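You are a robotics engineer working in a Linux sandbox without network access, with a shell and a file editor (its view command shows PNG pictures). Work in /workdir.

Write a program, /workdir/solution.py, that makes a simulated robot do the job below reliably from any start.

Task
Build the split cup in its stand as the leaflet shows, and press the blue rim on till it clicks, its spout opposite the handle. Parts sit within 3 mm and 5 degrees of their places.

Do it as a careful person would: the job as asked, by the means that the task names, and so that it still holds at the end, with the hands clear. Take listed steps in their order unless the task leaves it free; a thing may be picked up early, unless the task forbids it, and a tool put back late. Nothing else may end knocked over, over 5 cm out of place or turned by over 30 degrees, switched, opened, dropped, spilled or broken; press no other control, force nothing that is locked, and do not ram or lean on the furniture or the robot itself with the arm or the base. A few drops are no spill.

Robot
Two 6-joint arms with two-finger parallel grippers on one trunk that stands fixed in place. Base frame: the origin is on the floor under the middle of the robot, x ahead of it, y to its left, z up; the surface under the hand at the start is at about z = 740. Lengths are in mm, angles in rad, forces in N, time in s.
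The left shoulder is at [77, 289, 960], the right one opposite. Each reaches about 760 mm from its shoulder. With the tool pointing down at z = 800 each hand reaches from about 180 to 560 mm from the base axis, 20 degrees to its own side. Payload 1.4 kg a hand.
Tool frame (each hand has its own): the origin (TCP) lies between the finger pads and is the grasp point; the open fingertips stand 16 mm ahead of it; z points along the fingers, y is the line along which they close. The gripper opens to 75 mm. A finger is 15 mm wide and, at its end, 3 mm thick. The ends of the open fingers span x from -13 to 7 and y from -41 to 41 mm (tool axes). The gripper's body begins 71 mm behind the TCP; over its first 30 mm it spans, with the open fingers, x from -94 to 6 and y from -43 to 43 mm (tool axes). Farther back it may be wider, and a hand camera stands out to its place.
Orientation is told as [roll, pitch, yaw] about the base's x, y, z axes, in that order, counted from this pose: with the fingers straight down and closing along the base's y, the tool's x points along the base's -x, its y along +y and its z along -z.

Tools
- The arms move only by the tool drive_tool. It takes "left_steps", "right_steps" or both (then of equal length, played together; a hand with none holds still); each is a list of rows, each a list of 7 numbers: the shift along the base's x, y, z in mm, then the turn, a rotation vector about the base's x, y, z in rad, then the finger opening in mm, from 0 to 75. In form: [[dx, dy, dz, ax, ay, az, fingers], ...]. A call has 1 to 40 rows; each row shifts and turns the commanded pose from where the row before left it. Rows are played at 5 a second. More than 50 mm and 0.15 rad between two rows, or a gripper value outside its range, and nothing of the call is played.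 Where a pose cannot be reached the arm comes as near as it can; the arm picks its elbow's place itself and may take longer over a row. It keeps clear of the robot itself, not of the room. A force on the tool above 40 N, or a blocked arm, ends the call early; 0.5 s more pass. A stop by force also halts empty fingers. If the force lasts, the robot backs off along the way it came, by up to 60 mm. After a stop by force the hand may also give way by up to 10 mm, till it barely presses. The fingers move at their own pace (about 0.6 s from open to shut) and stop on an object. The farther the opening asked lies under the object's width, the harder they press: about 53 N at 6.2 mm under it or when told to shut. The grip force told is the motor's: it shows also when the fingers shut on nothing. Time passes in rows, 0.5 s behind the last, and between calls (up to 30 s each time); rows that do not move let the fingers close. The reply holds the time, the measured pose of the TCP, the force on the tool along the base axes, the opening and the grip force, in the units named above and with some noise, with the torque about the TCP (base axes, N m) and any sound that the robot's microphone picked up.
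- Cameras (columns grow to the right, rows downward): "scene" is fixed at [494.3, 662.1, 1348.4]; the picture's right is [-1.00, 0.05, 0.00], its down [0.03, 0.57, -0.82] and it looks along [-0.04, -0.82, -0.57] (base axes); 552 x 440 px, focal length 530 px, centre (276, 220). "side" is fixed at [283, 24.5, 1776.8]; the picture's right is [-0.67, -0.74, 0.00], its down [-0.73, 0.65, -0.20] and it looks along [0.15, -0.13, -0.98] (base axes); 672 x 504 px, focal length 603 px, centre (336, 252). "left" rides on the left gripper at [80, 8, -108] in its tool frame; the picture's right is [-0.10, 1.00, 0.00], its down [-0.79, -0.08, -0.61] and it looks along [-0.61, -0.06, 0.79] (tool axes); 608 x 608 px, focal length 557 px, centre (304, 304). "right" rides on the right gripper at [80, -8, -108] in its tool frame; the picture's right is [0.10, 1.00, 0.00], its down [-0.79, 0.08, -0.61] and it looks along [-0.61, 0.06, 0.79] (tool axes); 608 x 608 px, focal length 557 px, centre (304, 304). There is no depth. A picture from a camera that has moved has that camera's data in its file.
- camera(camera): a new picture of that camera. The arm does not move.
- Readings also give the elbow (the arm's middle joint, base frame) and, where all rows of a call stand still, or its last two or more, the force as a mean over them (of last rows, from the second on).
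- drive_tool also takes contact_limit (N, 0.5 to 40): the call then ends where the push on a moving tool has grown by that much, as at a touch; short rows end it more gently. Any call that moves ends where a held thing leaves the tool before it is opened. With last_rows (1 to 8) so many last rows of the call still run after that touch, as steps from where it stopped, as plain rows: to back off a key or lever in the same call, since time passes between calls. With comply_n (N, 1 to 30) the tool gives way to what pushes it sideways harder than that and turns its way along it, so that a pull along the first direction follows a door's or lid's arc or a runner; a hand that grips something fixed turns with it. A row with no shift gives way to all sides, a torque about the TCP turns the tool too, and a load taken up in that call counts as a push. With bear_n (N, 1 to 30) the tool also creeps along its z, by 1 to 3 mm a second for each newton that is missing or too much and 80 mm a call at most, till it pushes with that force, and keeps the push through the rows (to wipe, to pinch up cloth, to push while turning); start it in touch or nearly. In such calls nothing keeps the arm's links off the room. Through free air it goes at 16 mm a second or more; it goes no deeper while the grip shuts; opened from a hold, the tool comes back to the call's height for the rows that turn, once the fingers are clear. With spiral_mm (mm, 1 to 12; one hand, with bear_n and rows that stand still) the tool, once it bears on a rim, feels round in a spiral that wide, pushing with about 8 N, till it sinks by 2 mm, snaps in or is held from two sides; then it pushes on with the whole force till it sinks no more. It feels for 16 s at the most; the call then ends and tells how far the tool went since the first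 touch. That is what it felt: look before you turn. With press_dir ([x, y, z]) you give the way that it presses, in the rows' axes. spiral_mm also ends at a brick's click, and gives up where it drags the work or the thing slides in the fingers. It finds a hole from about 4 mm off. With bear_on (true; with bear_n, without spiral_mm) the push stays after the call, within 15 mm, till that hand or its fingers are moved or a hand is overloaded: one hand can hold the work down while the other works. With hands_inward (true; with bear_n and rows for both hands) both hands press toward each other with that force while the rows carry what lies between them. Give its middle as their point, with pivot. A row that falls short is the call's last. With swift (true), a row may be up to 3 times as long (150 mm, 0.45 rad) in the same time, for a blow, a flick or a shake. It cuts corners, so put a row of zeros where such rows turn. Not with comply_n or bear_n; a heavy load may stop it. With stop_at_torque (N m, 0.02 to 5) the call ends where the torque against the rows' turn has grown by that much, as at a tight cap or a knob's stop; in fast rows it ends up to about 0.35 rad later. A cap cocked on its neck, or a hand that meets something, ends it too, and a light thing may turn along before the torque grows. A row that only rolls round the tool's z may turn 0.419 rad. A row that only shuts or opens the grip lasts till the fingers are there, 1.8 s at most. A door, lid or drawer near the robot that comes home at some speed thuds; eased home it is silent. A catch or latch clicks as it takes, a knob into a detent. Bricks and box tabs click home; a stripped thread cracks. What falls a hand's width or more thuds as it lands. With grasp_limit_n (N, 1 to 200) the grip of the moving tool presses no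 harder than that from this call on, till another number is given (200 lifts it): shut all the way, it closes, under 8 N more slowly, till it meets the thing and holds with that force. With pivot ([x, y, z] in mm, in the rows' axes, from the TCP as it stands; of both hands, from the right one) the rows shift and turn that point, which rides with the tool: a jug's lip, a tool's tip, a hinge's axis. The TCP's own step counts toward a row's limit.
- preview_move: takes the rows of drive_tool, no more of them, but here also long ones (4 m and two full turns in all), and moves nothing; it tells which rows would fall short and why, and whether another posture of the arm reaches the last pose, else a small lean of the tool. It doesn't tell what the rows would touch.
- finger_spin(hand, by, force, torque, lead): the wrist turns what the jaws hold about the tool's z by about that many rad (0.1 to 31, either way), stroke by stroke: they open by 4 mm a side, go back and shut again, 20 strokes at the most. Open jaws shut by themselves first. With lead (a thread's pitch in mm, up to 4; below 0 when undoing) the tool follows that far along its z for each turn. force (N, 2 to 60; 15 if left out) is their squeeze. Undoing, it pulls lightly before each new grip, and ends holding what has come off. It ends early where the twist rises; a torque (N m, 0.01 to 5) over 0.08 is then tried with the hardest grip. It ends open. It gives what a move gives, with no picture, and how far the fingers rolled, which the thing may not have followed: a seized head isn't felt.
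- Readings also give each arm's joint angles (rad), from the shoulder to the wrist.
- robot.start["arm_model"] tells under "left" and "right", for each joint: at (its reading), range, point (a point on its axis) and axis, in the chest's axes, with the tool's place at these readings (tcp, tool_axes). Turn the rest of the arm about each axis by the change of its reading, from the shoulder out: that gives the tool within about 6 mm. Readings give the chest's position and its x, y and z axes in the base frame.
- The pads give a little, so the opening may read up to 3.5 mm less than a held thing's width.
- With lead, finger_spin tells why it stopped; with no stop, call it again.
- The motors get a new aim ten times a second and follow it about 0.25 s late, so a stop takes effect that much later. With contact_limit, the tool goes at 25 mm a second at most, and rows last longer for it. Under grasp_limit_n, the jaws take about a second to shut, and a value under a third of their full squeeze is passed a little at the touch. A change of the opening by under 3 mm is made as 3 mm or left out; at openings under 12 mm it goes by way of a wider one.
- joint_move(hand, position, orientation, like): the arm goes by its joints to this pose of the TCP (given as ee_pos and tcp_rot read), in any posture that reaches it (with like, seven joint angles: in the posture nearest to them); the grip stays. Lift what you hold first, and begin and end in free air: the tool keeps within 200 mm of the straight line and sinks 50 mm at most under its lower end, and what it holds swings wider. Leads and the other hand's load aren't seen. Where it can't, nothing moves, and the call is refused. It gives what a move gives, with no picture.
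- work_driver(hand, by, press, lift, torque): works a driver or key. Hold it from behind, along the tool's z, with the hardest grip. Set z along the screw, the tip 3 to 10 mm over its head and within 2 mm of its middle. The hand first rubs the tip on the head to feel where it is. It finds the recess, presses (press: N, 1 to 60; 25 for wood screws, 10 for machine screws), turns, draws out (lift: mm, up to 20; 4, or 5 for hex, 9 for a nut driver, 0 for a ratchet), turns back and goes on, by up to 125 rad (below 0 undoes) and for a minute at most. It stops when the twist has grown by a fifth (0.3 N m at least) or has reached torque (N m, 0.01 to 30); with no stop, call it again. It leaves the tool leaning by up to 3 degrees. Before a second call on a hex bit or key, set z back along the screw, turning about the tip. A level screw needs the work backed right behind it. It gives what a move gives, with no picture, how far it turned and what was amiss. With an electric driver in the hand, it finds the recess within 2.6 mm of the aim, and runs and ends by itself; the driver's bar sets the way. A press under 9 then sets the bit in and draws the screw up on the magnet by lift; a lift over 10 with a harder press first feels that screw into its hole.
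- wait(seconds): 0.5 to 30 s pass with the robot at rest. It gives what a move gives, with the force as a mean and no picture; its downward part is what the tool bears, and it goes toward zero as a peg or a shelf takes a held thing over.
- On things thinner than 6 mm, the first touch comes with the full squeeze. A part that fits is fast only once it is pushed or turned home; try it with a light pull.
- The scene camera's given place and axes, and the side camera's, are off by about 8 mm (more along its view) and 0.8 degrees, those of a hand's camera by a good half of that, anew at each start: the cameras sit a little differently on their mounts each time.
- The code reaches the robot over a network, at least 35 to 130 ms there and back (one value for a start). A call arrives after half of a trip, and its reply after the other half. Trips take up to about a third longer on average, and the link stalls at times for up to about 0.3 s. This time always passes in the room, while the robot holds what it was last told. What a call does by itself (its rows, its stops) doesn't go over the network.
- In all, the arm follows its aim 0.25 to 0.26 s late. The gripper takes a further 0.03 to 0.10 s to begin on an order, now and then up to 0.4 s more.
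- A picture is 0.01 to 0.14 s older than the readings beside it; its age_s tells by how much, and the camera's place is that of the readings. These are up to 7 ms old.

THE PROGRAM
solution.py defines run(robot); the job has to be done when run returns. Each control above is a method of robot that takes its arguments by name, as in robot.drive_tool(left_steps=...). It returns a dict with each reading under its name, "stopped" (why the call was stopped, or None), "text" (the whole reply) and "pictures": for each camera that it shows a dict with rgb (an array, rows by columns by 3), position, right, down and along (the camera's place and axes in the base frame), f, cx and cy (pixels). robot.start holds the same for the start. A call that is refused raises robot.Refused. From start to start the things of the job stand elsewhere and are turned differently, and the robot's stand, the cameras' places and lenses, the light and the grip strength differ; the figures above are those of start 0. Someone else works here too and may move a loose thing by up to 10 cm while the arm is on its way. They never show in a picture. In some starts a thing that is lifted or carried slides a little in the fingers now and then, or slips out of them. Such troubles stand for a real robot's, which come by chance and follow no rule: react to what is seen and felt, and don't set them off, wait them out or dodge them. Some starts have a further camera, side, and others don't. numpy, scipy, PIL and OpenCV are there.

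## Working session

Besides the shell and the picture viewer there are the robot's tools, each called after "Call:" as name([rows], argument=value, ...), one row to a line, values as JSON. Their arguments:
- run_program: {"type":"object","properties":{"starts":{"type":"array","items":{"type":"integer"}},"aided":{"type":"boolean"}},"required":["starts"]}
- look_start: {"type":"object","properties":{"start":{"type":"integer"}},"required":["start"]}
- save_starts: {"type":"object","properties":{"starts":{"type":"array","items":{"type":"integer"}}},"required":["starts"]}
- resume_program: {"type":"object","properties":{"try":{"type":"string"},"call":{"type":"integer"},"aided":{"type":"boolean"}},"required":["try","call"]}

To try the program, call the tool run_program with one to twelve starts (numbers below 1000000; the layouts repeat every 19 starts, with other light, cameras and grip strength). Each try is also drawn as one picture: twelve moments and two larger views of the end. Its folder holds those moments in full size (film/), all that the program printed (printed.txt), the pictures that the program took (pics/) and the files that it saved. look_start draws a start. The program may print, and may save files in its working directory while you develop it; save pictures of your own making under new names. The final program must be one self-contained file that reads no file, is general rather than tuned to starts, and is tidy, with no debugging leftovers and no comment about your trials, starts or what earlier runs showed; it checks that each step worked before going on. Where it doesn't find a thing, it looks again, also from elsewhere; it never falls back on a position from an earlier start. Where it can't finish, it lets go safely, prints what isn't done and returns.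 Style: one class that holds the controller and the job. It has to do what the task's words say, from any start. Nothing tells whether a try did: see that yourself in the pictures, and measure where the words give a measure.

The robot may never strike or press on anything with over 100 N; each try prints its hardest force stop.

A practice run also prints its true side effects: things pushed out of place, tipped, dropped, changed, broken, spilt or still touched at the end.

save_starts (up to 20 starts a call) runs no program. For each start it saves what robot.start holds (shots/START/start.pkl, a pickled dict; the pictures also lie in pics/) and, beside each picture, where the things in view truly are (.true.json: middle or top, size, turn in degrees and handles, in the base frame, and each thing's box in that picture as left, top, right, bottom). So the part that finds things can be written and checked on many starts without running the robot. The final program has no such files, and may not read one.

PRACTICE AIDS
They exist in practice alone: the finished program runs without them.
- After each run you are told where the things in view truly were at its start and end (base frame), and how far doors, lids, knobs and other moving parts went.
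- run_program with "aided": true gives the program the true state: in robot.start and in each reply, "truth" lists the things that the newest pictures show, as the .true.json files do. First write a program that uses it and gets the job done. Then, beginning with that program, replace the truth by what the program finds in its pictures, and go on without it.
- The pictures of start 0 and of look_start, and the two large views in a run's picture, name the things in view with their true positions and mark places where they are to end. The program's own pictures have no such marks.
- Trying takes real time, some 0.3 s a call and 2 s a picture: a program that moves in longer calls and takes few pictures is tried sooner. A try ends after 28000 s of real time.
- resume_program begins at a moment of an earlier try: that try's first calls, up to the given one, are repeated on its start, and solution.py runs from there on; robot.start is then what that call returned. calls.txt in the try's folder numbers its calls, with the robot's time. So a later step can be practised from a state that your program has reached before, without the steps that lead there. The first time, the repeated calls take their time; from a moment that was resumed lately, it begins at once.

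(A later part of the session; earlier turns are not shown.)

```bash
cd /workdir && cat src/g_do.py
```

```text
    # ------------------------------------------------------------ taking and putting down

    def take(self, name, hand, grip, trust):
        """Grip a part and lift it. Unless it is trusted to be there, it has to show on the way. Tells if it is held."""
        def target(up):
            return pose(up * Z) @ self.where(name) @ grip["tool"]

        self.opening[hand] = grip["opening"]
        lift = max(self.climb(name), 120 * self.where(name)[2, 2] * (name in DIVIDERS), HOVER)
        if not self.approach(hand, target(0), HOVER, lift):
            return False
        for up, tolerance in ((28, 2.0), (0, 1.0), (0, 1.0)):
            trust = self.look(hand, name)["seen"][name] or trust
            gauge = make_gauge(np.array([2.5, 1.2, 2.0]) * tolerance, 0.04, pose(PAD))
            if not (trust and self.reach(hand, target(up), gauge)):
                self.rise(hand, HOVER)
                return False
        if self.touches(hand):
            self.bear([hand], 1)
        self.set_fingers(hand, 0)
        if not max(grip["width"] - 4.5, 0.5) < self.width(hand) < grip["width"] + 4:
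            self.set_fingers(hand, grip["opening"])
            self.rise(hand, HOVER)
            return False
        self.grips[hand], pads = grip, grip["tool"] @ pose(PAD)
        self.attach(name, f"{hand} tool", doubt((1, 3, 1), (0.04, 0.02, 0.05), pads))
        flatness = 1 if grip["width"] < 3 else 4
        self.expect(name, inverse(grip["tool"]), flatness ** 2 * doubt((50, 0.4, 50), (0.01, 1, 0.01), pads))
        if self.rise(hand, 30, free=False):
            self.rise(hand, lift - 30)
        self.holds(hand, [hand])
        return self.held(hand) == name

    def holds(self, hand, cameras, *others):
        """Look at how a hand holds its part, which may have slid, and at other things. Tells whether it was seen."""
        name = self.held(hand)
        if name is None:
            return False
        pads = inverse(self.local[name]) @ pose(PAD)
        views = [self.look(camera, *others) for camera in cameras]
        for slide, swing in ((1.0, 0.015), (6.0, 0.15)):
            self.attach(name, self.parent[name], doubt((slide, slide / 10, slide), (swing / 8, swing, swing / 8), pads))
            seen = [self.sight(view, name) for view in views]
            if False not in seen:
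                break
        return any(seen)

    def let_go(self, hand, parent):
        """Open the fingers just enough, and draw them off the part."""
        name, grip = self.held(hand), self.grips[hand]
        self.follow(hand, [self.joints[hand]], free=False)
        if name:
            self.attach(name, parent, doubt((2.5, 2.5, 6), 0.04, pose(SOLIDS[name]["middle"])))
        self.set_fingers(hand, max(grip["width"] + 9, 13))
        clear = self.where(f"{hand} tool") @ pose(30 * grip["away"] @ grip["tool"][:3, :3])
        for _ in range(2):
            self.straight(hand, clear, 8, free=False)
            if np.linalg.norm(self.miss(hand, clear, make_gauge(12, 1))) < 1:
                break
            self.relax(hand)
        self.rise(hand, HOVER - 25)

    def put_down(self, name, hand, spot):
        def target(up):
            return pose(up * Z) @ spot @ inverse(self.local[name])

        if self.approach(hand, target(0), HOVER):
            self.holds(hand, [hand])
            if self.held(hand) and self.reach(hand, target(10), make_gauge(4, 0.03)):
                self.straight(hand, target(-2), 6, free=False)
                self.let_go(hand, "board")

    def set_aside(self, hand):
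        """Put what a hand still holds down on the open table, turned as it is."""
        name = self.held(hand)
        spots = self.free_spots(name, resting(name, np.degrees(untwist(self.where(name))[3:])))
        spare = slack(hand, self.joints_of(hand, np.array(spots) @ inverse(self.local[name])))
        for index in np.argsort(-spare)[:3]:
            if self.held(hand):
                self.put_down(name, hand, spots[index])
        if self.held(hand):
            raise RuntimeError(f"the {name} could not be put down")

    # ------------------------------------------------------------ fitting the parts

    def offset(self, name):
        """How far a part is from its place, as a twist of that point of it which is level with the place's mouth."""
        parent, goal, depth = GOALS[name]
        frame = inverse(goal @ ENTRY[name]) @ self.where(name, parent) @ ENTRY[name]
        level = pose(np.clip(depth - frame[2, 3], 0, depth) * Z)
        return untwist(inverse(level) @ frame @ level)

    def sits(self, name, above=0.0):
        """Whether a part is in its place, or on its way in and no more than so far above it."""
        allowance = np.multiply(above > 0, (0, 0, above, 0.04, 0.04, 0))
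        return (np.abs(self.offset(name)) < PLAY[name] + allowance).all()

    def jostle(self):
        """Allow for the play of the cup in its stand after a touch."""
        if self.parent["cup"] == "stand":
            self.attach("cup", "stand", doubt((0.5, 0.5, 0.05), (0.001, 0.001, 0.015)))

    def insert(self, name, hand):
        """Lower a held part into its place, steering by both hands' cameras. On its way down it centres the cup."""
        parent, goal, depth = GOALS[name]
        other, entered = OTHER[hand], max(depth - 14, 0)

        def target(up):
            astray = self.offset("cup") * (1, 1, 0, 0, 0, 1) * (parent == "cup" and up < entered - 5)
            return self.where(parent) @ twist(-astray) @ pose(up * Z) @ goal @ inverse(self.local[name])

        def gauge(scale):
            return make_gauge(*(scale * np.array(part) for part in AIMING[name]), self.local[name] @ ENTRY[name])

        def seen():
            self.jostle()
            return self.holds(hand, cameras, *dict.fromkeys(("stand", parent)))

        def aim(up):
            for _ in range(4):
                self.reach(hand, target(up), gauge(1))
                if not seen():
                    return False
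                if np.linalg.norm(self.miss(hand, target(up), gauge(1.4))) < 1:
                    break
            return True

        if not self.approach(hand, target(0), depth + 25):
            return
        mouth = (self.where(parent) @ pose(depth * Z) @ goal @ ENTRY[name])[:3, 3]
        wish = np.multiply(WATCH_FROM[name], (1, SIDES[other], 1))
        watching = self.watch(other, mouth, wish, 240, [self.joints_of(hand, target(0))])
        cameras = [other, hand] if watching else [hand, *self.fixed]
        if not seen():
            return
        for _ in range(5):
            if not (self.held(hand) and aim(depth + 7)):
                return
            self.straight(hand, target(entered - 2), 5, free=False)
            if not seen():
                return
            if self.sits(name, entered + 3):
                break
            self.straight(hand, target(depth + 10), 8, free=False)
        else:
            return
        for up in np.linspace(entered, 0, 1 + int(np.ceil(entered / 25)))[1:]:
            if self.held(hand):
                self.straight(hand, target(up), 7, free=False)
        if name == "handle" and seen():
            aim(2)
        self.let_go(hand, parent)

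    def presser(self, hand):
        """The axes in which a hand's shut fingertips can best press down on its end of the rim, or None."""
        tools = pressing(carry(self.where("rim"), PRESS_AT[hand]), PRESSERS)
        joints = self.joints_of(hand, tools)
        spare = np.minimum(slack(hand, joints), slack(hand, self.joints_of(hand, pose(30 * Z) @ tools)))
        sharp, wide, _ = self.relief("rim")
        fingers, body = hand_points(6)
        bulk = np.concatenate([carry(tools, body), *arm_bodies(hand, joints)], 1)
        aside = ((bulk[..., 1] - self.where("cup")[1, 3]) * SIDES[hand]).min(1)
        merit = -tools[:, 2, 2] - 0.3 * np.exp(-np.abs(spare) / 0.1) + 0.005 * np.minimum(aside, 40)
        usable = (spare > 0.04) & (headroom(wide, bulk) > 10) & (headroom(sharp, carry(tools, fingers)) > 0)
        return PRESSERS[usable][merit[usable].argmax()] if usable.any() else None

    def poise(self, hand):
        """Set a hand's shut fingertips on its end of the rim."""
        def target(up):
            return pressing(carry(self.where("rim"), PRESS_AT[hand]) + up * Z, axes)

        axes = self.presser(hand)
        self.opening[hand] = 0
        if axes is None or not self.travel(hand, self.joints_of(hand, self.above(hand, target(0), 40)), gap=25):
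            return False
        gauge = make_gauge((1.2, 1.0, 3), 0.1, pose(PAD, axes.T))
        for up in (12, 7):
            if self.look(hand, "rim")["seen"]["rim"] is False or not self.reach(hand, target(up), gauge):
                return False
        return np.linalg.norm(self.miss(hand, target(7), gauge)) < 3 and self.straight(hand, target(-1), 4, free=False)

    def bear(self, hands, force):
        """Command the joints so far ahead that their springs push each hand's fingertips down with a force."""
        commands = {}
        for hand in hands:
            push = -force * self.where(f"{hand} tool")[2, :3]
            strain = tool_jacobian(hand, self.posture(hand)).T @ np.r_[push, np.cross(PAD, push)] / STIFFNESS
            command = self.joints[hand] + strain + np.clip(strain, -FRICTION_LAG, FRICTION_LAG)
            commands[hand] = np.linspace(self.command[hand], command, 5)[1:]
        return self.play(commands)

    def press_rim(self):
        """Push the rim down at both ends at once, harder and harder till it clicks or a fingertip slides off."""
        def tips():
            return np.array([carry(self.where(f"{hand} tool"), PAD) for hand in PRESS_AT])

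        if all(map(self.poise, PRESS_AT)):
            first = tips()
            for force in (5, 9, 13, 17, 21):
                slid = np.linalg.norm(tips() - first, axis=1).max() > 7 + 0.3 * force
                if self.clicked or slid or not self.bear(PRESS_AT, force):
                    break
            self.bear(PRESS_AT, 0)
        for hand in PRESS_AT:
            if self.opening[hand] == 0:
                self.rise(hand, HOVER)
                self.set_fingers(hand, 50)
        self.attach("rim", "cup", doubt((1.5, 1.5, 3), 0.03))

    def inspect(self, name):
        """Look at a part in or near its place with both hands' cameras. Tells whether it was seen there."""
        self.jostle()
        seen = [self.look(hand, *dict.fromkeys(("stand", "cup", name)))["seen"][name] for hand in SIDES]
        return any(seen) and self.sits(name, GOALS[name][2])

    def seated(self, name):
        """Whether a part sits in its place. The rim does once it has clicked, and is pressed for that."""
        for _ in range(5):
            if not (self.sits(name, GOALS[name][2]) and self.inspect(name)):
                break
            self.attach(name, GOALS[name][0], 0.0)
            if self.clicked if name == "rim" else self.sits(name):
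                return True
            if name == "rim":
                self.press_rim()
        return False

    def place(self, name):
        """Bring a part into its place, taking it anew wherever it ends up instead."""
        trust, tried = False, []
        for _ in range(12):
            hand, grip, spot = self.plan(name, tried)
            origin, self.clicked = self.middle(name), False
            taken = self.take(name, hand, grip, trust)
            if taken and spot is None:
                self.insert(name, hand)
                tried.append((hand, grip))
            elif taken:
                self.put_down(name, hand, spot)
            if self.held(hand):
                self.set_aside(hand)
            if self.seated(name):
                return
            before = self.middle(name)
            if not self.confirm(name):
                self.find(name, before)
            if self.seated(name):
                return
            trust = not taken and np.linalg.norm(self.middle(name) - origin) < 5
            if trust:
                tried.append((hand, grip))
        raise RuntimeError(f"the {name} could not be put in its place")

    def build(self):
        """Do the job; where that fails, put down what is held and tell what is left."""
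        try:
            self.survey()
            for name in GOALS:
                self.place(name)
                self.done.append(name)
                if name == "cup":
                    self.expect(name, GOALS[name][1], IN_STAND)
        except (RuntimeError, self.robot.Refused) as trouble:
            print(f"Stopped: {trouble}. Not in place: {', '.join(name for name in GOALS if name not in self.done)}.")
        try:
            for hand in filter(self.held, SIDES):
                self.set_aside(hand)
            self.withdraw()
        except (RuntimeError, self.robot.Refused) as trouble:
            print(f"The hands are not clear: {trouble}.")


def run(robot):
    CupBuilder(robot).build()
```

```bash
cd /workdir && cat src/f_job.py
```

```text
    # ------------------------------------------------------------ finding things

    def middle(self, name):
        return carry(self.where(name), SOLIDS[name]["middle"])

    def look(self, camera, *names):
        """Take a picture and fit some things to it. Gives the view, with what was seen of each."""
        view = self.view(camera)
        view["seen"] = {name: self.sight(view, name) for name in names if name in self.local}
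        return view

    def outlooks(self, near=None):
        """Views to search in: those of the fixed cameras, then the hands' from over the table, nearest first."""
        for camera in self.fixed:
            yield self.look(camera, "stand", "board")
        spots = [np.array([x, y, TABLE_TOP]) for x in (520, 350) for y in (100, -100, 300, -300, 480, -480)]
        if near is not None:
            spots = [np.r_[near[:2], TABLE_TOP], *sorted(spots, key=lambda spot: np.linalg.norm(spot - near))]
        for spot in spots:
            hand = "left" if spot[1] > 0 else "right"
            if not self.held(hand) and self.watch(hand, spot, Z - 0.3 * X, 400):
                yield self.look(hand, "stand", "board")
        self.withdraw()
        for camera in self.fixed:
            yield self.look(camera, "stand", "board")

    def confirm(self, name):
        """Look for a thing from close by, round where it was last, from up to three sides till it is seen clearly."""
        place, last = self.middle(name), self.where(name, "board")
        centre = pose(SOLIDS[name]["middle"], last[:3, :3].T)
        hints = [("board", last, doubt(3, 0.05, centre)), ("board", pose(-25 * Z) @ last, doubt((8, 8, 20), 0.2, centre))]
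        hand = "left" if place[1] > 0 else "right"
        if np.linalg.norm(self.where(f"{OTHER[hand]} tool")[:3, 3] - place) < 200:
            self.retire(OTHER[hand])
        for wish in ((-0.5, 0.4 * SIDES[hand], 1), (-0.6, -0.5 * SIDES[hand], 1), (-1, 0, 0.8)):
            if self.watch(hand, place, wish, 290):
                view = self.look(hand, *(other for other in ("stand", "cup", "rim", "board") if other != name))
                if self.search(view, name, hints):
                    return True
        self.forget(name)
        return False

    def find(self, name, near=None):
        """Find a thing anew, looking first near a place if one is given."""
        if not any(self.search(view, name) and self.confirm(name) for view in self.outlooks(near)):
            raise RuntimeError(f"the {name} was not found")

    def survey(self):
        """Find the board and the parts, and learn the arms' errors by looking at them from several sides."""
        for hand in SIDES:
            self.calibrate(hand)
        if not any(self.search_board(view) for view in self.outlooks()):
            raise RuntimeError("the stand was not found")
        self.withdraw()
        for camera in self.fixed:
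            view = self.look(camera, "stand", "board")
            self.search_racks(view)
            for name in ("cup", "rim", "handle"):
                if name not in self.local:
                    self.search(view, name)
        for hand, side in SIDES.items():
            for aside, wish, distance in ((40, (-0.6, 0.3, 1), 420), (190, (-0.5, 0.5, 1), 380), (90, (-1, 0, 0.8), 360)):
                if self.watch(hand, self.middle("stand") + aside * side * Y, np.multiply(wish, (1, side, 1)), distance):
                    self.search_racks(self.look(hand, "stand", "board", "rim", *DIVIDERS))
        for name in ("cup", "rim", "handle"):
            if not (name in self.local and self.confirm(name)):
                self.find(name)
        for name in DIVIDERS:
            if name not in self.local:
                self.find(name)

    # ------------------------------------------------------------ choosing grips

    def merits(self, name, frames, lift, taking):
        """How well each hand holds a part by each grip, for each of its poses; minus infinity where it cannot."""
        grips = GRIPS[name]
        sharp, wide, narrow = self.relief(name)
        tools = np.array(frames)[:, None] @ np.array([grip["tool"] for grip in grips])
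        result = np.full((len(frames), len(SIDES), len(grips)), -np.inf)
        for side, hand in enumerate(SIDES):
            ends = np.array([self.joints_of(hand, np.array([row, pose(lift * Z) @ row])) for row in tools])
            joints, spare = ends[:, 0], np.array([slack(hand, pair).min(0) for pair in ends])
            for index in np.flatnonzero((spare > 0.03).any(0)):
                grip, usable = grips[index], (np.flatnonzero(spare[:, index] > 0.03), index)
                fingers, body = (carry(tools[usable], points)
                                 for points in hand_points(grip["opening"] if taking else grip["width"] + 4))
                bulk = np.concatenate([body, *arm_bodies(hand, joints[usable])], 1)
                merit = (grip["merit"] / 2 - 0.6 * np.exp(-spare[usable] / 0.1) - 0.1 * (headroom(wide, fingers) < -12)
                         - 0.3 * np.exp(-np.maximum(headroom(wide, bulk), -20) / 20))
                graze = np.maximum(-np.minimum(headroom(narrow, bulk) / 2 - 3, headroom(sharp, fingers) + 2), 0)
                result[usable[0], side, index] = np.where(graze < 3, merit - 0.6 * graze, -np.inf)
        return result

    def free_spots(self, name, rests):
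        """Poses in which a part may be put down on the open table, to be taken anew."""
        level = TABLE_TOP - carry(self.where(None, "board"), RELIEF_GRID)[..., 2] - BOARD_THICKNESS
        room = cv2.distanceTransform((self.relief(name)[0] < level + 3).astype(np.uint8), cv2.DIST_L2, 3) * RELIEF_CELL
        radius = np.linalg.norm(np.sort(np.ptp(SOLIDS[name]["corners"], axis=0))[1:]) / 2
        places = carry(self.where("board"), [(x, BOARD_OUTLINE[0][1] - radius - 14, -BOARD_THICKNESS)
                                             for x in range(-240, 241, 80)])
        return [flat_pose(*place, yaw) @ rest for place in places[room[relief_cells(places)] > radius]
                for yaw in np.radians(np.arange(0, 360, 30)) for rest in rests]

    def plan(self, name, tried):
        """The hand and the grip to take a part with, and a pose to put it down in first if it cannot go straight.

        Grips count for less if they are like those that a hand has tried in vain.
        """
        parent, goal, depth = GOALS[name]
        flips = np.array([pose(), HALF_TURN] if name in DIVIDERS else [pose()])
        here = self.merits(name, self.where(name) @ flips, max(self.climb(name), LEAST_LIFT), True)
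        for hand, grip in tried:
            likeness = np.array([(other["tool"] * grip["tool"])[:3, :3].sum() for other in GRIPS[name]]) - 3
            here[:, list(SIDES).index(hand)] -= 0.2 * np.exp(10 * likeness)
        there = self.merits(name, [self.where(parent) @ goal], max(depth + 15, LEAST_LIFT), False)[0]
        merit, spot = here + there, None
        if merit.max() < -0.8:
            spots = self.free_spots(name, RESTS[name][:3])
            between = self.merits(name, spots, LEAST_LIFT, True)
            onward = (between + there).max((1, 2))
            onward = np.maximum(onward, (between + (between + onward[:, None, None]).max(0)).max((1, 2)) - 0.5)
            detours = here + (between + onward[:, None, None])[:, None] - 0.5
            if detours.max() > merit.max():
                index = detours.max((1, 2, 3)).argmax()
                merit, spot = detours[index], spots[index]
        if not np.isfinite(merit.max()):
            raise RuntimeError(f"the {name} cannot be taken as it lies")
        flip, side, index = np.unravel_index(merit.argmax(), merit.shape)
        jacobian = adjoint(flips[flip]) @ self.relate(name, self.parent[name])[1]
        self.assume(name, self.parent[name], self.local[name] @ flips[flip], 0.0, jacobian)
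        return list(SIDES)[side], GRIPS[name][index], spot

    def climb(self, name):
        """How far a part has to be lifted to clear what stands round it."""
        return min(12 - headroom(self.relief(name)[1], carry(self.where(name), SOLIDS[name]["points"])), 120)
```

```bash
cd /workdir && cat src/d_see.py
```

```text
# ---------------------------------------------------------------- the job

def resting(name, *turns):
    """Poses in which a part lies on the plane z = 0, with its middle over the origin."""
    frames = []
    for degrees in turns:
        rotation = turn(np.radians(degrees))
        lowest = (SOLIDS[name]["corners"] @ rotation[2]).min()
        frames.append(pose(-rotation @ SOLIDS[name]["middle"] * (1, 1, 0) - lowest * Z, rotation))
    return frames


RESTS = {"stand": resting("stand", 0 * X), "cup": resting("cup", 0 * X), "rim": resting("rim", 0 * X),
         "handle": resting("handle", 90 * Y, -90 * Y, -90 * X, 90 * X, 180 * X),
         **{name: resting(name, 90 * Y) for name in DIVIDERS}}
HALF_TURN = flat_pose(0, 0, 0, np.pi)
NODES = [f"{hand} {part}" for hand in SIDES for part in ("joints", "tool")] + [*SIDES, "scene", "side", *SOLIDS]
SPAN = {name: slice(6 * index, 6 * index + 6) for index, name in enumerate(NODES)}
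WANDER = doubt(1.2, 0.006, pose((0, 0, -100)))  # how far a hand strays from what its calibrated joints tell
GOOD_FIT, CLEAR_FIT = 0.40, 0.50  # the share of its edges that must show to keep track of a thing, and to find it
IN_RACK = doubt((0.8, 3, 0.3), (0.004, 0.03, 0.015))
IN_STAND = doubt((0.8, 0.8, 0.3), (0.002, 0.002, 0.05))
HOVER, LEAST_LIFT = 60, 32

# In the leaflet's order: what each part goes into, its pose there, and how far above that pose it first meets it.
GOALS = {"cup": ("stand", pose(STAND_FLOOR * Z), 12.5),
         **{name: ("cup", pose((slot, 0, CUP_FLOOR)), 79) for name, slot in zip(DIVIDERS, (0, 22, -22, 44, -44))},
         "handle": ("cup", pose((0, -84.3, 43.6)), 31.5),
         "rim": ("cup", pose(76.5 * Z), 8)}
ENTRY = {**dict.fromkeys(GOALS, pose()), "handle": pose((0, 20.5, -9.8))}  # the end of each part that enters first
AIMING = {**dict.fromkeys(DIVIDERS, ((0.8, 1.8, 4), (0.03, 0.03, 0.016))),  # how well it has to be aimed
          "cup": ((1.5, 1.5, 4), (0.04, 0.04, 0.02)), "handle": ((1.4, 1.0, 4), (0.04, 0.04, 0.04)),
          "rim": ((1.0, 1.0, 4), (0.03, 0.03, 0.02))}
PLAY = {**dict.fromkeys(DIVIDERS, (1.8, 3, 2.2, 0.05, 0.06, 0.04)),  # how far off it may seem while it sits right
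        "cup": (2.6, 2.6, 3, 0.035, 0.035, 0.04), "handle": (3, 3.2, 2.5, 0.075, 0.06, 0.06),
        "rim": (3.6, 3.6, 4.5, 0.07, 0.07, 0.085)}
PRESS_AT = {"right": (67.3, 0, RIM_TOP), "left": (-67.3, 0, RIM_TOP)}
WATCH_FROM = {**dict.fromkeys(GOALS, (-0.5, 0.7, 0.65)), "cup": (-0.8, 0.5, 0.6), "handle": (-0.6, 0.7, 0.5)}


class CupBuilder:
    """Keeps a Kalman estimate of the arms' errors, the cameras and the things, and does the job with it."""

    def __init__(self, robot):
        self.robot = robot
        self.reply = robot.start
        self.joints = {hand: self.read_joints(hand) for hand in SIDES}
        self.command, self.came_from = dict(self.joints), dict(self.joints)
        self.lead = {hand: np.outer((-1, 1), FRICTION_LAG) for hand in SIDES}
        self.opening = dict.fromkeys(SIDES, 75.0)
        self.offsets = {hand: np.zeros(6) for hand in SIDES}
        self.parent, self.local = {}, {}
        self.covariance = np.zeros((6 * len(NODES),) * 2)
        pictures = robot.start["pictures"]
        self.white = {camera: white_of(picture["rgb"]) for camera, picture in pictures.items()}
        self.fixed = [camera for camera in ("side", "scene") if camera in pictures]
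        for camera in self.fixed:
            self.assume(camera, None, camera_pose(pictures[camera]), doubt((7, 7, 14), 0.012))
        self.told_mount = {hand: inverse(camera_pose(pictures[hand])) @ tool_at(hand, self.joints[hand])
                           for hand in SIDES}
        for hand in SIDES:
            span = SPAN[f"{hand} joints"]
            self.covariance[span, span] = np.diag([0.02, 0.02, 0.02, 0.035, 0.035, 0.06]) ** 2
            self.assume(f"{hand} tool", f"{hand} joints", pose(), WANDER)
            self.assume(hand, f"{hand} tool", camera_mount(hand), doubt((3, 3, 6), 0.007))
        self.done = []
        self.clicked = False
        self.grips = {}

    # ------------------------------------------------------------ the estimate

    def read_joints(self, hand):
        angles, side = self.reply[f"{hand}_joint angles"], SIDES[hand]
        return np.array([-side * angles[0], angles[1], angles[3], angles[4], side * (angles[5] - np.pi / 2),
                         -side * angles[6]])

    def posture(self, hand):
        return self.joints[hand] + self.offsets[hand]

    def locate(self, name):
        """The pose of a node in the base frame, and its twist for each error of the estimate."""
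        jacobian = np.zeros((6, len(self.covariance)))
        if name is None:
            return pose(), jacobian
        if name.endswith("joints"):
            hand = name.split()[0]
            jacobian[:, SPAN[name]] = tool_jacobian(hand, self.posture(hand))
            return tool_at(hand, self.posture(hand)), jacobian
        frame, jacobian = self.locate(self.parent[name])
        jacobian = adjoint(inverse(self.local[name])) @ jacobian
        jacobian[:, SPAN[name]] += np.eye(6)
        return frame @ self.local[name], jacobian

    def relate(self, name, base):
        (frame, jacobian), (origin, drift) = self.locate(name), self.locate(base)
        frame = inverse(origin) @ frame
        return frame, jacobian - adjoint(inverse(frame)) @ drift

    def where(self, name, base=None):
        return self.relate(name, base)[0]

    def spread(self, name, base):
        jacobian = self.relate(name, base)[1]
        return jacobian @ self.covariance @ jacobian.T

    def assume(self, name, parent, frame, spread, jacobian=0.0):
        """Give a node a new pose on a parent. Its error is new too, but for what the jacobian carries over."""
        change = np.eye(len(self.covariance))
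        change[SPAN[name]] = jacobian
        self.covariance = change @ self.covariance @ change.T
        self.covariance[SPAN[name], SPAN[name]] += spread
        self.parent[name], self.local[name] = parent, frame

    def attach(self, name, parent, spread):
        """Let a thing go with another from now on, and add some doubt about its pose."""
        frame, jacobian = self.relate(name, parent)
        self.assume(name, parent, frame, spread, jacobian)

    def correct(self, jacobian, spread, shift, information):
        """Take in a fit that shifted a relative pose, whose doubt was spread, and added information about it."""
        gain = self.covariance @ jacobian.T
        errors = gain @ np.linalg.solve(spread, shift)
        self.covariance -= gain @ np.linalg.solve(np.eye(6) + information @ spread, information) @ gain.T
        self.covariance = (self.covariance + self.covariance.T) / 2
        for name in self.local:
            self.local[name] = self.local[name] @ twist(errors[SPAN[name]])
        for hand in SIDES:
            self.offsets[hand] = self.offsets[hand] + errors[SPAN[f"{hand} joints"]]

    def expect(self, name, frame, firmness):
        """Take in that what holds a thing keeps it near a pose, within a covariance."""
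        jacobian, spread = self.relate(name, self.parent[name])[1], self.spread(name, self.parent[name])
        shift = spread @ np.linalg.solve(spread + firmness, untwist(inverse(self.local[name]) @ frame))
        self.correct(jacobian, spread, shift, np.linalg.inv(firmness))

    def absorb(self, reply):
        """Take in the readings of a move."""
        self.reply = reply
        self.clicked |= "click" in reply["text"] or "snap" in reply["text"]
        for hand in SIDES:
            self.update_joints(hand, self.read_joints(hand))
            if self.held(hand) and (self.width(hand) < 0.5 or f"({hand} hand): the held thing left" in reply["text"]):
                self.attach(self.held(hand), "board", doubt(10, 0.15))

    def update_joints(self, hand, motors):
        """The links trail their motors by the backlash.

        The farther they went, the less is known of the wander, most of all where the arm is nearly straight.
        """
        joints, tool = np.clip(self.came_from[hand], motors - BACKLASH, motors + BACKLASH), f"{hand} tool"
        kept = np.exp(-np.linalg.norm(joints - self.joints[hand]) / 0.6)
        stretch = 0.7 * np.ptp([(angles[2] - STRAIGHT_ELBOW) ** -2 for angles in (joints, self.joints[hand])])
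        self.joints[hand] = self.came_from[hand] = joints
        self.assume(tool, self.parent[tool], twist(kept * untwist(self.local[tool])),
                    (1 - kept ** 2) * WANDER + doubt(stretch, 0), kept * np.eye(len(self.covariance))[SPAN[tool]])

    # ------------------------------------------------------------ seeing

    def width(self, hand):
        return self.reply[f"{hand}_gripper_width"]

    def held(self, hand):
        return next((name for name in SOLIDS if self.parent.get(name) == f"{hand} tool"), None)

    def things(self):
        return [name for name in SOLIDS if name in self.local]

    def view(self, camera, picture=None):
        """A new picture, or a given one, with the robot masked out."""
        if picture is None:
            picture = self.robot.camera(camera=camera)["pictures"][camera]
            if camera in SIDES:
                self.update_joints(camera, joints_for(camera, camera_pose(picture) @ self.told_mount[camera]))
        view = make_view(camera, picture, self.white[camera])
        for hand in SIDES:
            tool = self.where(f"{hand} tool", camera)
            swell = 1.2 + min(np.sqrt(np.trace(self.spread(f"{hand} tool", camera)[:3, :3])) / 2, 4)
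            bodies = [finger_points(self.width(hand), side, (near[0], far[0]), swell)
                      for side in (-1, 1) for near, far in zip(FINGER, FINGER[1:])]
            bodies += [body + (swell + 2) * np.sign(body - body.mean(0))
                       for body in HAND_BODIES[:1 if hand == camera else None]]
            for body in bodies:
                cover(view, carry(tool, body))
            if hand != camera:
                for body in arm_bodies(hand, self.posture(hand)):
                    cover(view, carry(self.where(None, camera), body))
        return view

    def calibrate(self, hand):
        """Find how a hand's camera sits on its mount from the fingers in its first picture."""
        view = make_view(hand, self.robot.start["pictures"][hand], self.white[hand])
        self.accept(self.examine(view, f"{hand} tool", hand_solid(self.width(hand))))

    def examine(self, view, name, solid=None):
        """Fit a thing to a picture near where it is believed to be."""
        solid, camera = solid or SOLIDS[name], view["camera"]
        mean, jacobian = self.relate(name, camera)
        middle = carry(mean, solid["middle"])
        distance = np.linalg.norm(middle)
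        sight_line = pose(solid["middle"], mean[:3, :3].T @ turn(np.cross(Z, unit(middle))))
        noise = doubt(np.array([0.0012, 0.0012, 0.007]) * distance, 0.003 + 1e-5 * distance, sight_line)
        spread = jacobian @ self.covariance @ jacobian.T + noise
        others = [(SOLIDS[other], self.where(other, camera)) for other in self.things() if other != name]
        result = fit_near(view, solid, mean, spread, others)
        return result and {**result, "name": name, "jacobian": jacobian, "spread": spread,
                           "shift": untwist(inverse(mean) @ result["frame"])}

    def accept(self, result):
        """Take in a good fit. Tells whether it was good, or None if the thing was not in view."""
        if result is None:
            return None
        good = result["quality"] > GOOD_FIT and result["surprise"] < 60
        if good:
            self.correct(result["jacobian"], result["spread"], result["shift"], result["information"])
        return bool(good)

    def sight(self, view, name):
        return self.accept(self.examine(view, name))

    def forget(self, name):
        self.parent.pop(name, None)
        self.local.pop(name, None)

    def choose(self, view, name, guesses):
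        """Adopt the guess (parent, pose, doubt) about a resting thing that a picture bears out best, if any."""
        heights, trials = self.relief(name)[0], []
        for guess in guesses:
            self.assume(name, *guess)
            result = self.examine(view, name)
            if result and result["quality"] > CLEAR_FIT and result["evidence"] > 6:
                points = carry(self.where(view["camera"]) @ result["frame"], SOLIDS[name]["points"])
                if headroom(heights, points) < 0.03 * np.linalg.norm(result["frame"][:3, 3]):
                    trials.append((result["evidence"], guess))
        if trials:
            self.assume(name, *max(trials, key=lambda trial: trial[0])[1])
        if not (trials and self.sight(view, name)):
            self.forget(name)
        return name in self.local

    def ground_level(self, places):
        """The height of the board or the table at places in the board's frame."""
        low, high = BOARD_OUTLINE
        return np.where(((places[..., :2] > low) & (places[..., :2] < high)).all(-1), 0.0, -BOARD_THICKNESS)

    def search(self, view, name, hints=()):
        """Look for a thing all over a picture, and where some guesses hint that it may be."""
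        self.forget(name)
        solid = SOLIDS[name]
        if name == "stand":
            parent, level = None, (6, 6, 3)
            places = np.mgrid[300:800:6, -450:450:6, 0:1].reshape(3, -1).T + (TABLE_TOP + BOARD_THICKNESS) * Z
        else:
            parent, level = "board", (6, 6, 0.3)
            places = np.mgrid[-620:620:6, -400:220:6, 0:1].reshape(3, -1).T.astype(float)
            places[:, 2] = self.ground_level(places)
            places = places[headroom(self.relief()[0], carry(self.where("board"), places)[:, None]) > -12]
        frames = sweep(view, solid, self.where(parent, view["camera"]), RESTS[name], places)
        if name == "cup":
            frames = [frame @ flip for frame in frames[:4] for flip in (pose(), HALF_TURN)]
        guesses = [(parent, frame, doubt(level, (0.003, 0.003, 0.12), pose(solid["middle"], frame[:3, :3].T)))
                   for frame in frames]
        if name in DIVIDERS:
            guesses += [("board", rack, IN_RACK) for rack in self.free_racks()]
        return self.choose(view, name, [*guesses, *hints])

    def search_board(self, view):
        """Look for the stand, and for the board with its racks round it."""
        if not self.search(view, "stand"):
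            return False
        frame, jacobian = self.locate("stand")
        flip = HALF_TURN if frame[0, 1] < 0 else pose()
        self.assume("board", None, frame @ flip, doubt((2, 2, 0.1), (1e-3, 1e-3, 0.01)), adjoint(flip) @ jacobian)
        self.assume("stand", None, frame @ flip, 0.0, adjoint(flip) @ jacobian)
        self.attach("stand", "board", 0.0)
        if self.sight(view, "board"):
            return True
        self.forget("stand")
        self.forget("board")
        return False

    def free_racks(self):
        taken = [self.where(name, "board")[:3, 3] for name in DIVIDERS if name in self.local]
        return [pose((x, RACK_Y, 0)) for x in RACK_XS
                if all(np.linalg.norm(place - (x, RACK_Y, 0)) > 25 for place in taken)]

    def search_racks(self, view):
        """Tell by the colours of their tabs which of the missing dividers stand in which free racks."""
        missing = [name for name in DIVIDERS if name not in self.local]
        racks = self.free_racks()
        if not missing or not racks:
            return
        tab = list(itertools.product([0], (-7, 0, 7), (86, 93, 100)))
        pixels = project(view, carry(self.where("board", view["camera"]) @ racks, tab))
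        votes = np.array([pixel_values(colour_map(view, DIVIDERS[name][1]) * view["free"], pixels).mean(1)
                          for name in missing])
        for index, rack in zip(*linear_sum_assignment(-votes)):
            if votes[index, rack] > 0.5:
                self.assume(missing[index], "board", racks[rack], IN_RACK)
        for name in missing:
            if name in self.local and not self.sight(view, name):
                self.forget(name)
```

```bash
cd /workdir && cat src/c_arm.py
```

```text
# ---------------------------------------------------------------- the arms

SIDES = {"left": 1, "right": -1}
OTHER = {"left": "right", "right": "left"}
SHOULDER = np.array([60.0, 300.0, 960.0])
SHOULDER_OFFSET, UPPER_ARM, FOREARM, WRIST_LINK = 20.0, 264.0, np.array([245.0, 0, 60.0]), 74.0
STRAIGHT_ELBOW = np.arctan2(FOREARM[2], FOREARM[0])
WRIST_TO_TOOL = pose((166.3, 0, -44), np.array([[0, 0, 1], [0, 1, 0], [-1, 0, 0]]))
JOINT_LOW = np.array([-1.7, -1.2, 0.58, -1.50, -1.50, -2.03])
JOINT_HIGH = np.array([1.7, 2.0, 2.75, 1.50, 1.50, 2.03])
FRICTION_LAG = np.array([0.006, 0.020, 0.014, 0.011, 0.011, 0.007])  # how far a moving joint trails its command
BACKLASH = np.array([0.0025, 0.001, 0.001, 0, 0.001, 0])
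LEAST_STEP = np.array([0.002, 0.006, 0.007, 0.004, 0.004, 0.004])  # how far it slips once it breaks free
STIFFNESS = np.array([80.0, 70.0, 80.0, 20.0, 10.0, 10.0]) * 1000  # N mm per rad
HAND_BODIES = [np.array(list(itertools.product(*sides)), float) for sides in (
    ((-94, -61, -27, 6), (-44, -15, 15, 44), (-62, -90)), ((-72, -44, -16), (-28, 0, 28), (-95, -130, -170)),
    ((-15, 20, 45, 66), (-9, 9), (-108, -122)), ((68, 102), (-22, 0, 22), (-100, -134)))]
HAND_CORNERS = [(x, side * y, z) for side in (-1, 1) for x, y, z in (
    (0, 41, 16), (-94, 44, -62), (6, 44, -62), (102, 22, -100), (102, 22, -134), (-80, 38, -205), (-9, 38, -205))]
TRUNK_CORNERS = np.array([(165, 900), (135, 1060)])  # x and z of the steps of the space that the robot keeps free


def hinge(axis, angles, offset):
    """A stack of poses that shift by an offset and then turn about a coordinate axis."""
    result = np.tile(pose(offset), np.shape(angles) + (1, 1))
    a, b = (axis + 1) % 3, (axis + 2) % 3
    result[..., a, a] = result[..., b, b] = np.cos(angles)
    result[..., b, a] = np.sin(angles)
    result[..., a, b] = -np.sin(angles)
    return result


def links(hand, joints):
    """The frames of an arm's six links and of its tool."""
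    q = np.moveaxis(np.asarray(joints, float), -1, 0)
    return list(itertools.accumulate([
        hinge(2, q[0], SHOULDER * (1, SIDES[hand], 1)), hinge(1, q[1], SHOULDER_OFFSET * X),
        hinge(1, q[2] - np.pi / 2, UPPER_ARM * Z), hinge(1, q[3], FOREARM), hinge(2, q[4], WRIST_LINK * X),
        hinge(0, q[5], (0, 0, 0)), WRIST_TO_TOOL], np.matmul))


def tool_at(hand, joints):
    return links(hand, joints)[-1]


def joints_for(hand, tools):
    """Joint angles, elbow up, for one tool pose or a stack. Out of reach the arm points toward it."""
    wrist = tools @ inverse(WRIST_TO_TOOL)
    x, y, z = np.moveaxis(wrist[..., :3, 3] - SHOULDER * (1, SIDES[hand], 1), -1, 0)
    swing = np.arctan2(y, x)
    axes = hinge(2, -swing, (0, 0, 0)) @ wrist
    pitch = np.arctan2(-axes[..., 2, 0], axes[..., 0, 0])
    out, up = np.hypot(x, y) - SHOULDER_OFFSET - WRIST_LINK * np.cos(pitch), z + WRIST_LINK * np.sin(pitch)
    forearm = np.linalg.norm(FOREARM)
    bend = np.arccos(np.clip((out ** 2 + up ** 2 - UPPER_ARM ** 2 - forearm ** 2) / (2 * UPPER_ARM * forearm), -1, 1))
    bend = np.maximum(bend, JOINT_LOW[2] - STRAIGHT_ELBOW - 0.08)
    shoulder = np.arctan2(out, up) - np.arctan2(forearm * np.sin(bend), UPPER_ARM + forearm * np.cos(bend))
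    elbow = bend + STRAIGHT_ELBOW
    return np.stack([swing, shoulder, elbow, pitch - shoulder - elbow + np.pi / 2,
                     np.arcsin(np.clip(axes[..., 1, 0], -1, 1)), np.arctan2(-axes[..., 1, 2], axes[..., 1, 1])], -1)


def slack(hand, joints):
    """How far the joints can turn before they reach a limit or bring the hand too near the trunk or too far out."""
    points = carry(tool_at(hand, joints), HAND_CORNERS)[..., None, ::2]
    room = (points - TRUNK_CORNERS).max(-1).min((-1, -2))
    stretch = 0.86 * (np.cos(JOINT_LOW[2] - STRAIGHT_ELBOW) - np.cos(joints[..., 2] - STRAIGHT_ELBOW))
    return np.minimum.reduce([np.minimum(joints - JOINT_LOW, JOINT_HIGH - joints).min(-1), room / 400, stretch])


def tool_jacobian(hand, joints):
    """The tool's twist for each joint."""
    frames = links(hand, joints)
    back = inverse(frames[-1])
    return np.transpose([adjoint(back @ frame)[:, 3 + axis] for frame, axis in zip(frames, (2, 1, 1, 1, 2, 0))])


def camera_mount(hand):
    along = unit((-0.609, -0.060 * SIDES[hand], 0.791))
    down = unit(np.cross(along, (-0.098 * SIDES[hand], 0.995, 0)))
    return pose((80, 8 * SIDES[hand], -108), np.c_[np.cross(down, along), down, along])


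def finger_points(opening, side, zs, swell=0.0):
    """Points round a finger at some places along it, in the tool frame."""
    sections = np.array(FINGER, float)
    points = []
    for z in zs:
        back, front, inner, outer = (np.interp(z, sections[:, 0], column) for column in sections.T[1:])
        points += [(x, side * (opening / 2 + y), z + swell) for y in (inner - swell, outer + swell)
                   for x in np.linspace(back - swell, front + swell, 2 + int((front - back) / 22))]
    return np.array(points)


def hand_points(opening):
    """Points on the fingers, and on the rest of the gripper, camera and wrist, in the tool frame."""
    fingers = [finger_points(opening, side, (16, 13, 7, 0, -8, -18, -30, -46, -57)) for side in (-1, 1)]
    return np.concatenate(fingers), np.concatenate(HAND_BODIES)


def arm_bodies(hand, joints):
    """Points round the forearm and the wrist, for one posture or a stack."""
    frames = links(hand, joints)
    sleeve = [(x, y, z + x * FOREARM[2] / FOREARM[0]) for x in np.linspace(-35, 275, 8) for y in (-40, 40)
              for z in (-35, 35)]
    return [carry(frames[2], sleeve), carry(frames[3], list(itertools.product((35, 105), (-38, 38), (-35, 30, 95))))]


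def arm_points(hand, joints, opening):
    """Points on the hand and along the arm, for one posture or a stack."""
    fingers, body = hand_points(opening)
    return np.concatenate([carry(tool_at(hand, joints), np.r_[fingers[::4], body]), *arm_bodies(hand, joints)], -2)


def make_gauge(shift, angle, frame=np.eye(4)):
    """Maps a twist of the tool to multiples of tolerances along and about the axes of a frame that rides on it."""
    return adjoint(inverse(frame)) / np.r_[np.broadcast_to(shift, 3), np.broadcast_to(angle, 3)][:, None]


def relief_cells(points):
    cells = np.rint((points[..., :2] - RELIEF_GRID[0, 0, :2]) / RELIEF_CELL).astype(int)
    return tuple(np.moveaxis(np.clip(cells, 0, np.array(RELIEF_GRID.shape[:2]) - 1), -1, 0))


def headroom(heights, clouds):
    """How far each cloud of points stays above a height map."""
    return (clouds[..., 2] - heights[relief_cells(clouds)]).min(-1)


RELIEF_CELL = 2
RELIEF_GRID = np.moveaxis(np.mgrid[100:900:RELIEF_CELL, -750:750:RELIEF_CELL, TABLE_TOP:TABLE_TOP + 1], 0, -1)[:, :, 0]
REST = {hand: pose((290, 400 * side, 1010), turn(0.35 * side * Z) @ turn((np.pi - 0.3) * Y))
        for hand, side in SIDES.items()}
RAISE = np.array([0, -1.0, 0.3, 0, 0, 0])  # a change of posture that lifts the whole hand
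LONGEST_ROW = (48, 0.145)
TRAVEL_STEP = np.array([0.06, 0.07, 0.08, 0.10, 0.11, 0.13])
JOINT_SETS = np.array(list(itertools.product((0, 1), repeat=6)))[1:]
AIM = unit((0, -0.14, 1))  # the line of sight of a hand's camera that passes well clear of its fingers
OUTLOOKS = twist([np.r_[0, 0, 0, (Rotation.from_euler("ZYZ", angles, degrees=True)
                                  * Rotation.from_rotvec(np.cross(AIM, Z))).as_rotvec()]
                  for angles in itertools.product(range(0, 360, 15), range(112, 180, 13), range(0, 360, 20))])


# ---------------------------------------------------------------- ways to hold the parts

PAD = np.array([0.0, 0.0, 9.0])  # the middle of the fingers' rounded ends, in the tool frame
TIP_RADIUS, TIP_THICKNESS = 7, 2.4
PRESSERS = np.array([turn(roll * X) @ turn((np.pi - pitch) * Y) @ turn(yaw * Z)
                     for roll in np.radians(range(-40, 41, 10)) for pitch in np.radians(range(0, 51, 5))
                     for yaw in np.radians(range(-90, 91, 15))])


def pressing(place, axes):
    """Tool poses, with some axes or a stack of them, in which the lowest point of the shut fingers is at a place."""
    down = -axes[..., 2, :]
    tips = PAD + TIP_RADIUS * unit(down * (1, 0, 1)) + np.clip(20 * down * Y, -TIP_THICKNESS, TIP_THICKNESS)
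    tools = np.tile(pose(), axes.shape[:-2] + (1, 1))
    tools[..., :3, :3], tools[..., :3, 3] = axes, place - np.einsum("...ij,...j->...i", axes, tips)
    return tools


def pinches(point, closing, inward, leans, width, opening, merit=0.0, centred=0.0):
    """Grips with the pads on a point, the fingers leaning by some degrees about the line on which they close.

    With centred, the fingers' cross section that far behind the point is centred on it.
    """
    result = []
    for side, lean in itertools.product((-1, 1), np.radians(leans)):
        y = side * unit(closing)
        across = np.cross(y, inward)
        axes = turn(-lean * y) @ np.c_[across, y, inward]
        aside = centred * (np.tan(np.radians(43) - lean) - np.tan(lean)) / 2
        result.append({"tool": pose(point + aside * across - axes @ PAD, axes), "width": width, "opening": opening,
                       "away": -inward, "merit": merit - 0.25 * (lean - 0.35) ** 2})
    return result


def round_pinches(a, b, z, degrees, **options):
    return [grip for t in np.radians(degrees) for grip in
            pinches(np.array([a * np.cos(t), b * np.sin(t), z]), (b * np.cos(t), a * np.sin(t), 0), -Z, **options)]


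def cup_grips():
    wall = {"leans": range(-10, 51, 5), "centred": 12}
    return (round_pinches(65, 53, 70, (0, 180), width=4, opening=24, **wall)
            + round_pinches(65, 53, 70, (-16, 16, 164, 196), width=4, opening=18, merit=-0.04, **wall)
            + round_pinches(65, 50.2, 70, (90,), width=10, opening=28, merit=-0.08, **wall))


def rim_grips():
    return round_pinches(66, 54, 9, range(-216, 37, 12), leans=range(-10, 51, 5), width=12, opening=28, centred=3)


def fits(grip, solid):
    """Whether the fingers have room to close, apart from what lies between their pads."""
    x, y, z = carry(inverse(grip["tool"]), solid["points"]).T
    sections = np.array(FINGER, float)
    back, front, inner, outer = (np.interp(z, sections[:, 0], column) for column in sections.T[1:])
    return not ((z < sections[-1, 0]) & (x > back - 1.5) & (x < front + 1.5)
                & (np.abs(y) > grip["width"] / 2 + inner + 1.5) & (np.abs(y) < grip["opening"] / 2 + outer)).any()


def handle_grips():
    """From either side by one of its bars or across its top, and by its two sides where it stands."""
    grips = []
    for side in (-1, 1):
        grips += pinches(np.array([3 * side, 3.5, 29.3]), Z, -side * X, range(0, 46, 15), 13.4, 30, centred=5)
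        for y, z, width, merit in ((-16.8, 4, 13.3, 0), (-16.8, -14, 13.3, 0), (-16.8, -28, 13.3, -0.2),
                                   (20.5, 0, 6.1, -0.4), (0, 27, 47, -0.4)):
            grips += pinches(np.array([3 * side, y, z]), Y, -side * X, range(-30, 51, 10), width, width + 15, merit)
        for lean, z in ((-25, -8.5), (-30, -15.5)):
            grips += pinches(np.array([6 * side, -16.8, z]), Y, -side * X, [lean], 13.3, 28)
    for y, z, inward in ((-15, 28, Y), (-16, 4, Y), (-6, 29, -Z), (-13, -24, -Y), (14, 29, -Y), (-17, -26, Z)):
        grips += pinches(np.array([0.0, y, z]), X, inward, range(-45, 61, 15), 16, 34)
    return grips


def divider_grips():
    """By the faces of the tab, or by its edges where the divider lies flat."""
    grips = pinches(88 * Z, X, -Z, range(0, 66, 5), 2.4, 18)
    for side in (-1, 1):
        grips += pinches(np.array([4.8 * side, 0, 91]), Y, -side * X, range(0, 46, 5), 28, 42, merit=-0.2)
    return grips


GRIPS = {name: [grip for grip in grips if fits(grip, SOLIDS[name])] for name, grips in {
    "cup": cup_grips(), "rim": rim_grips(), "handle": handle_grips(), **dict.fromkeys(DIVIDERS, divider_grips())
}.items()}
```

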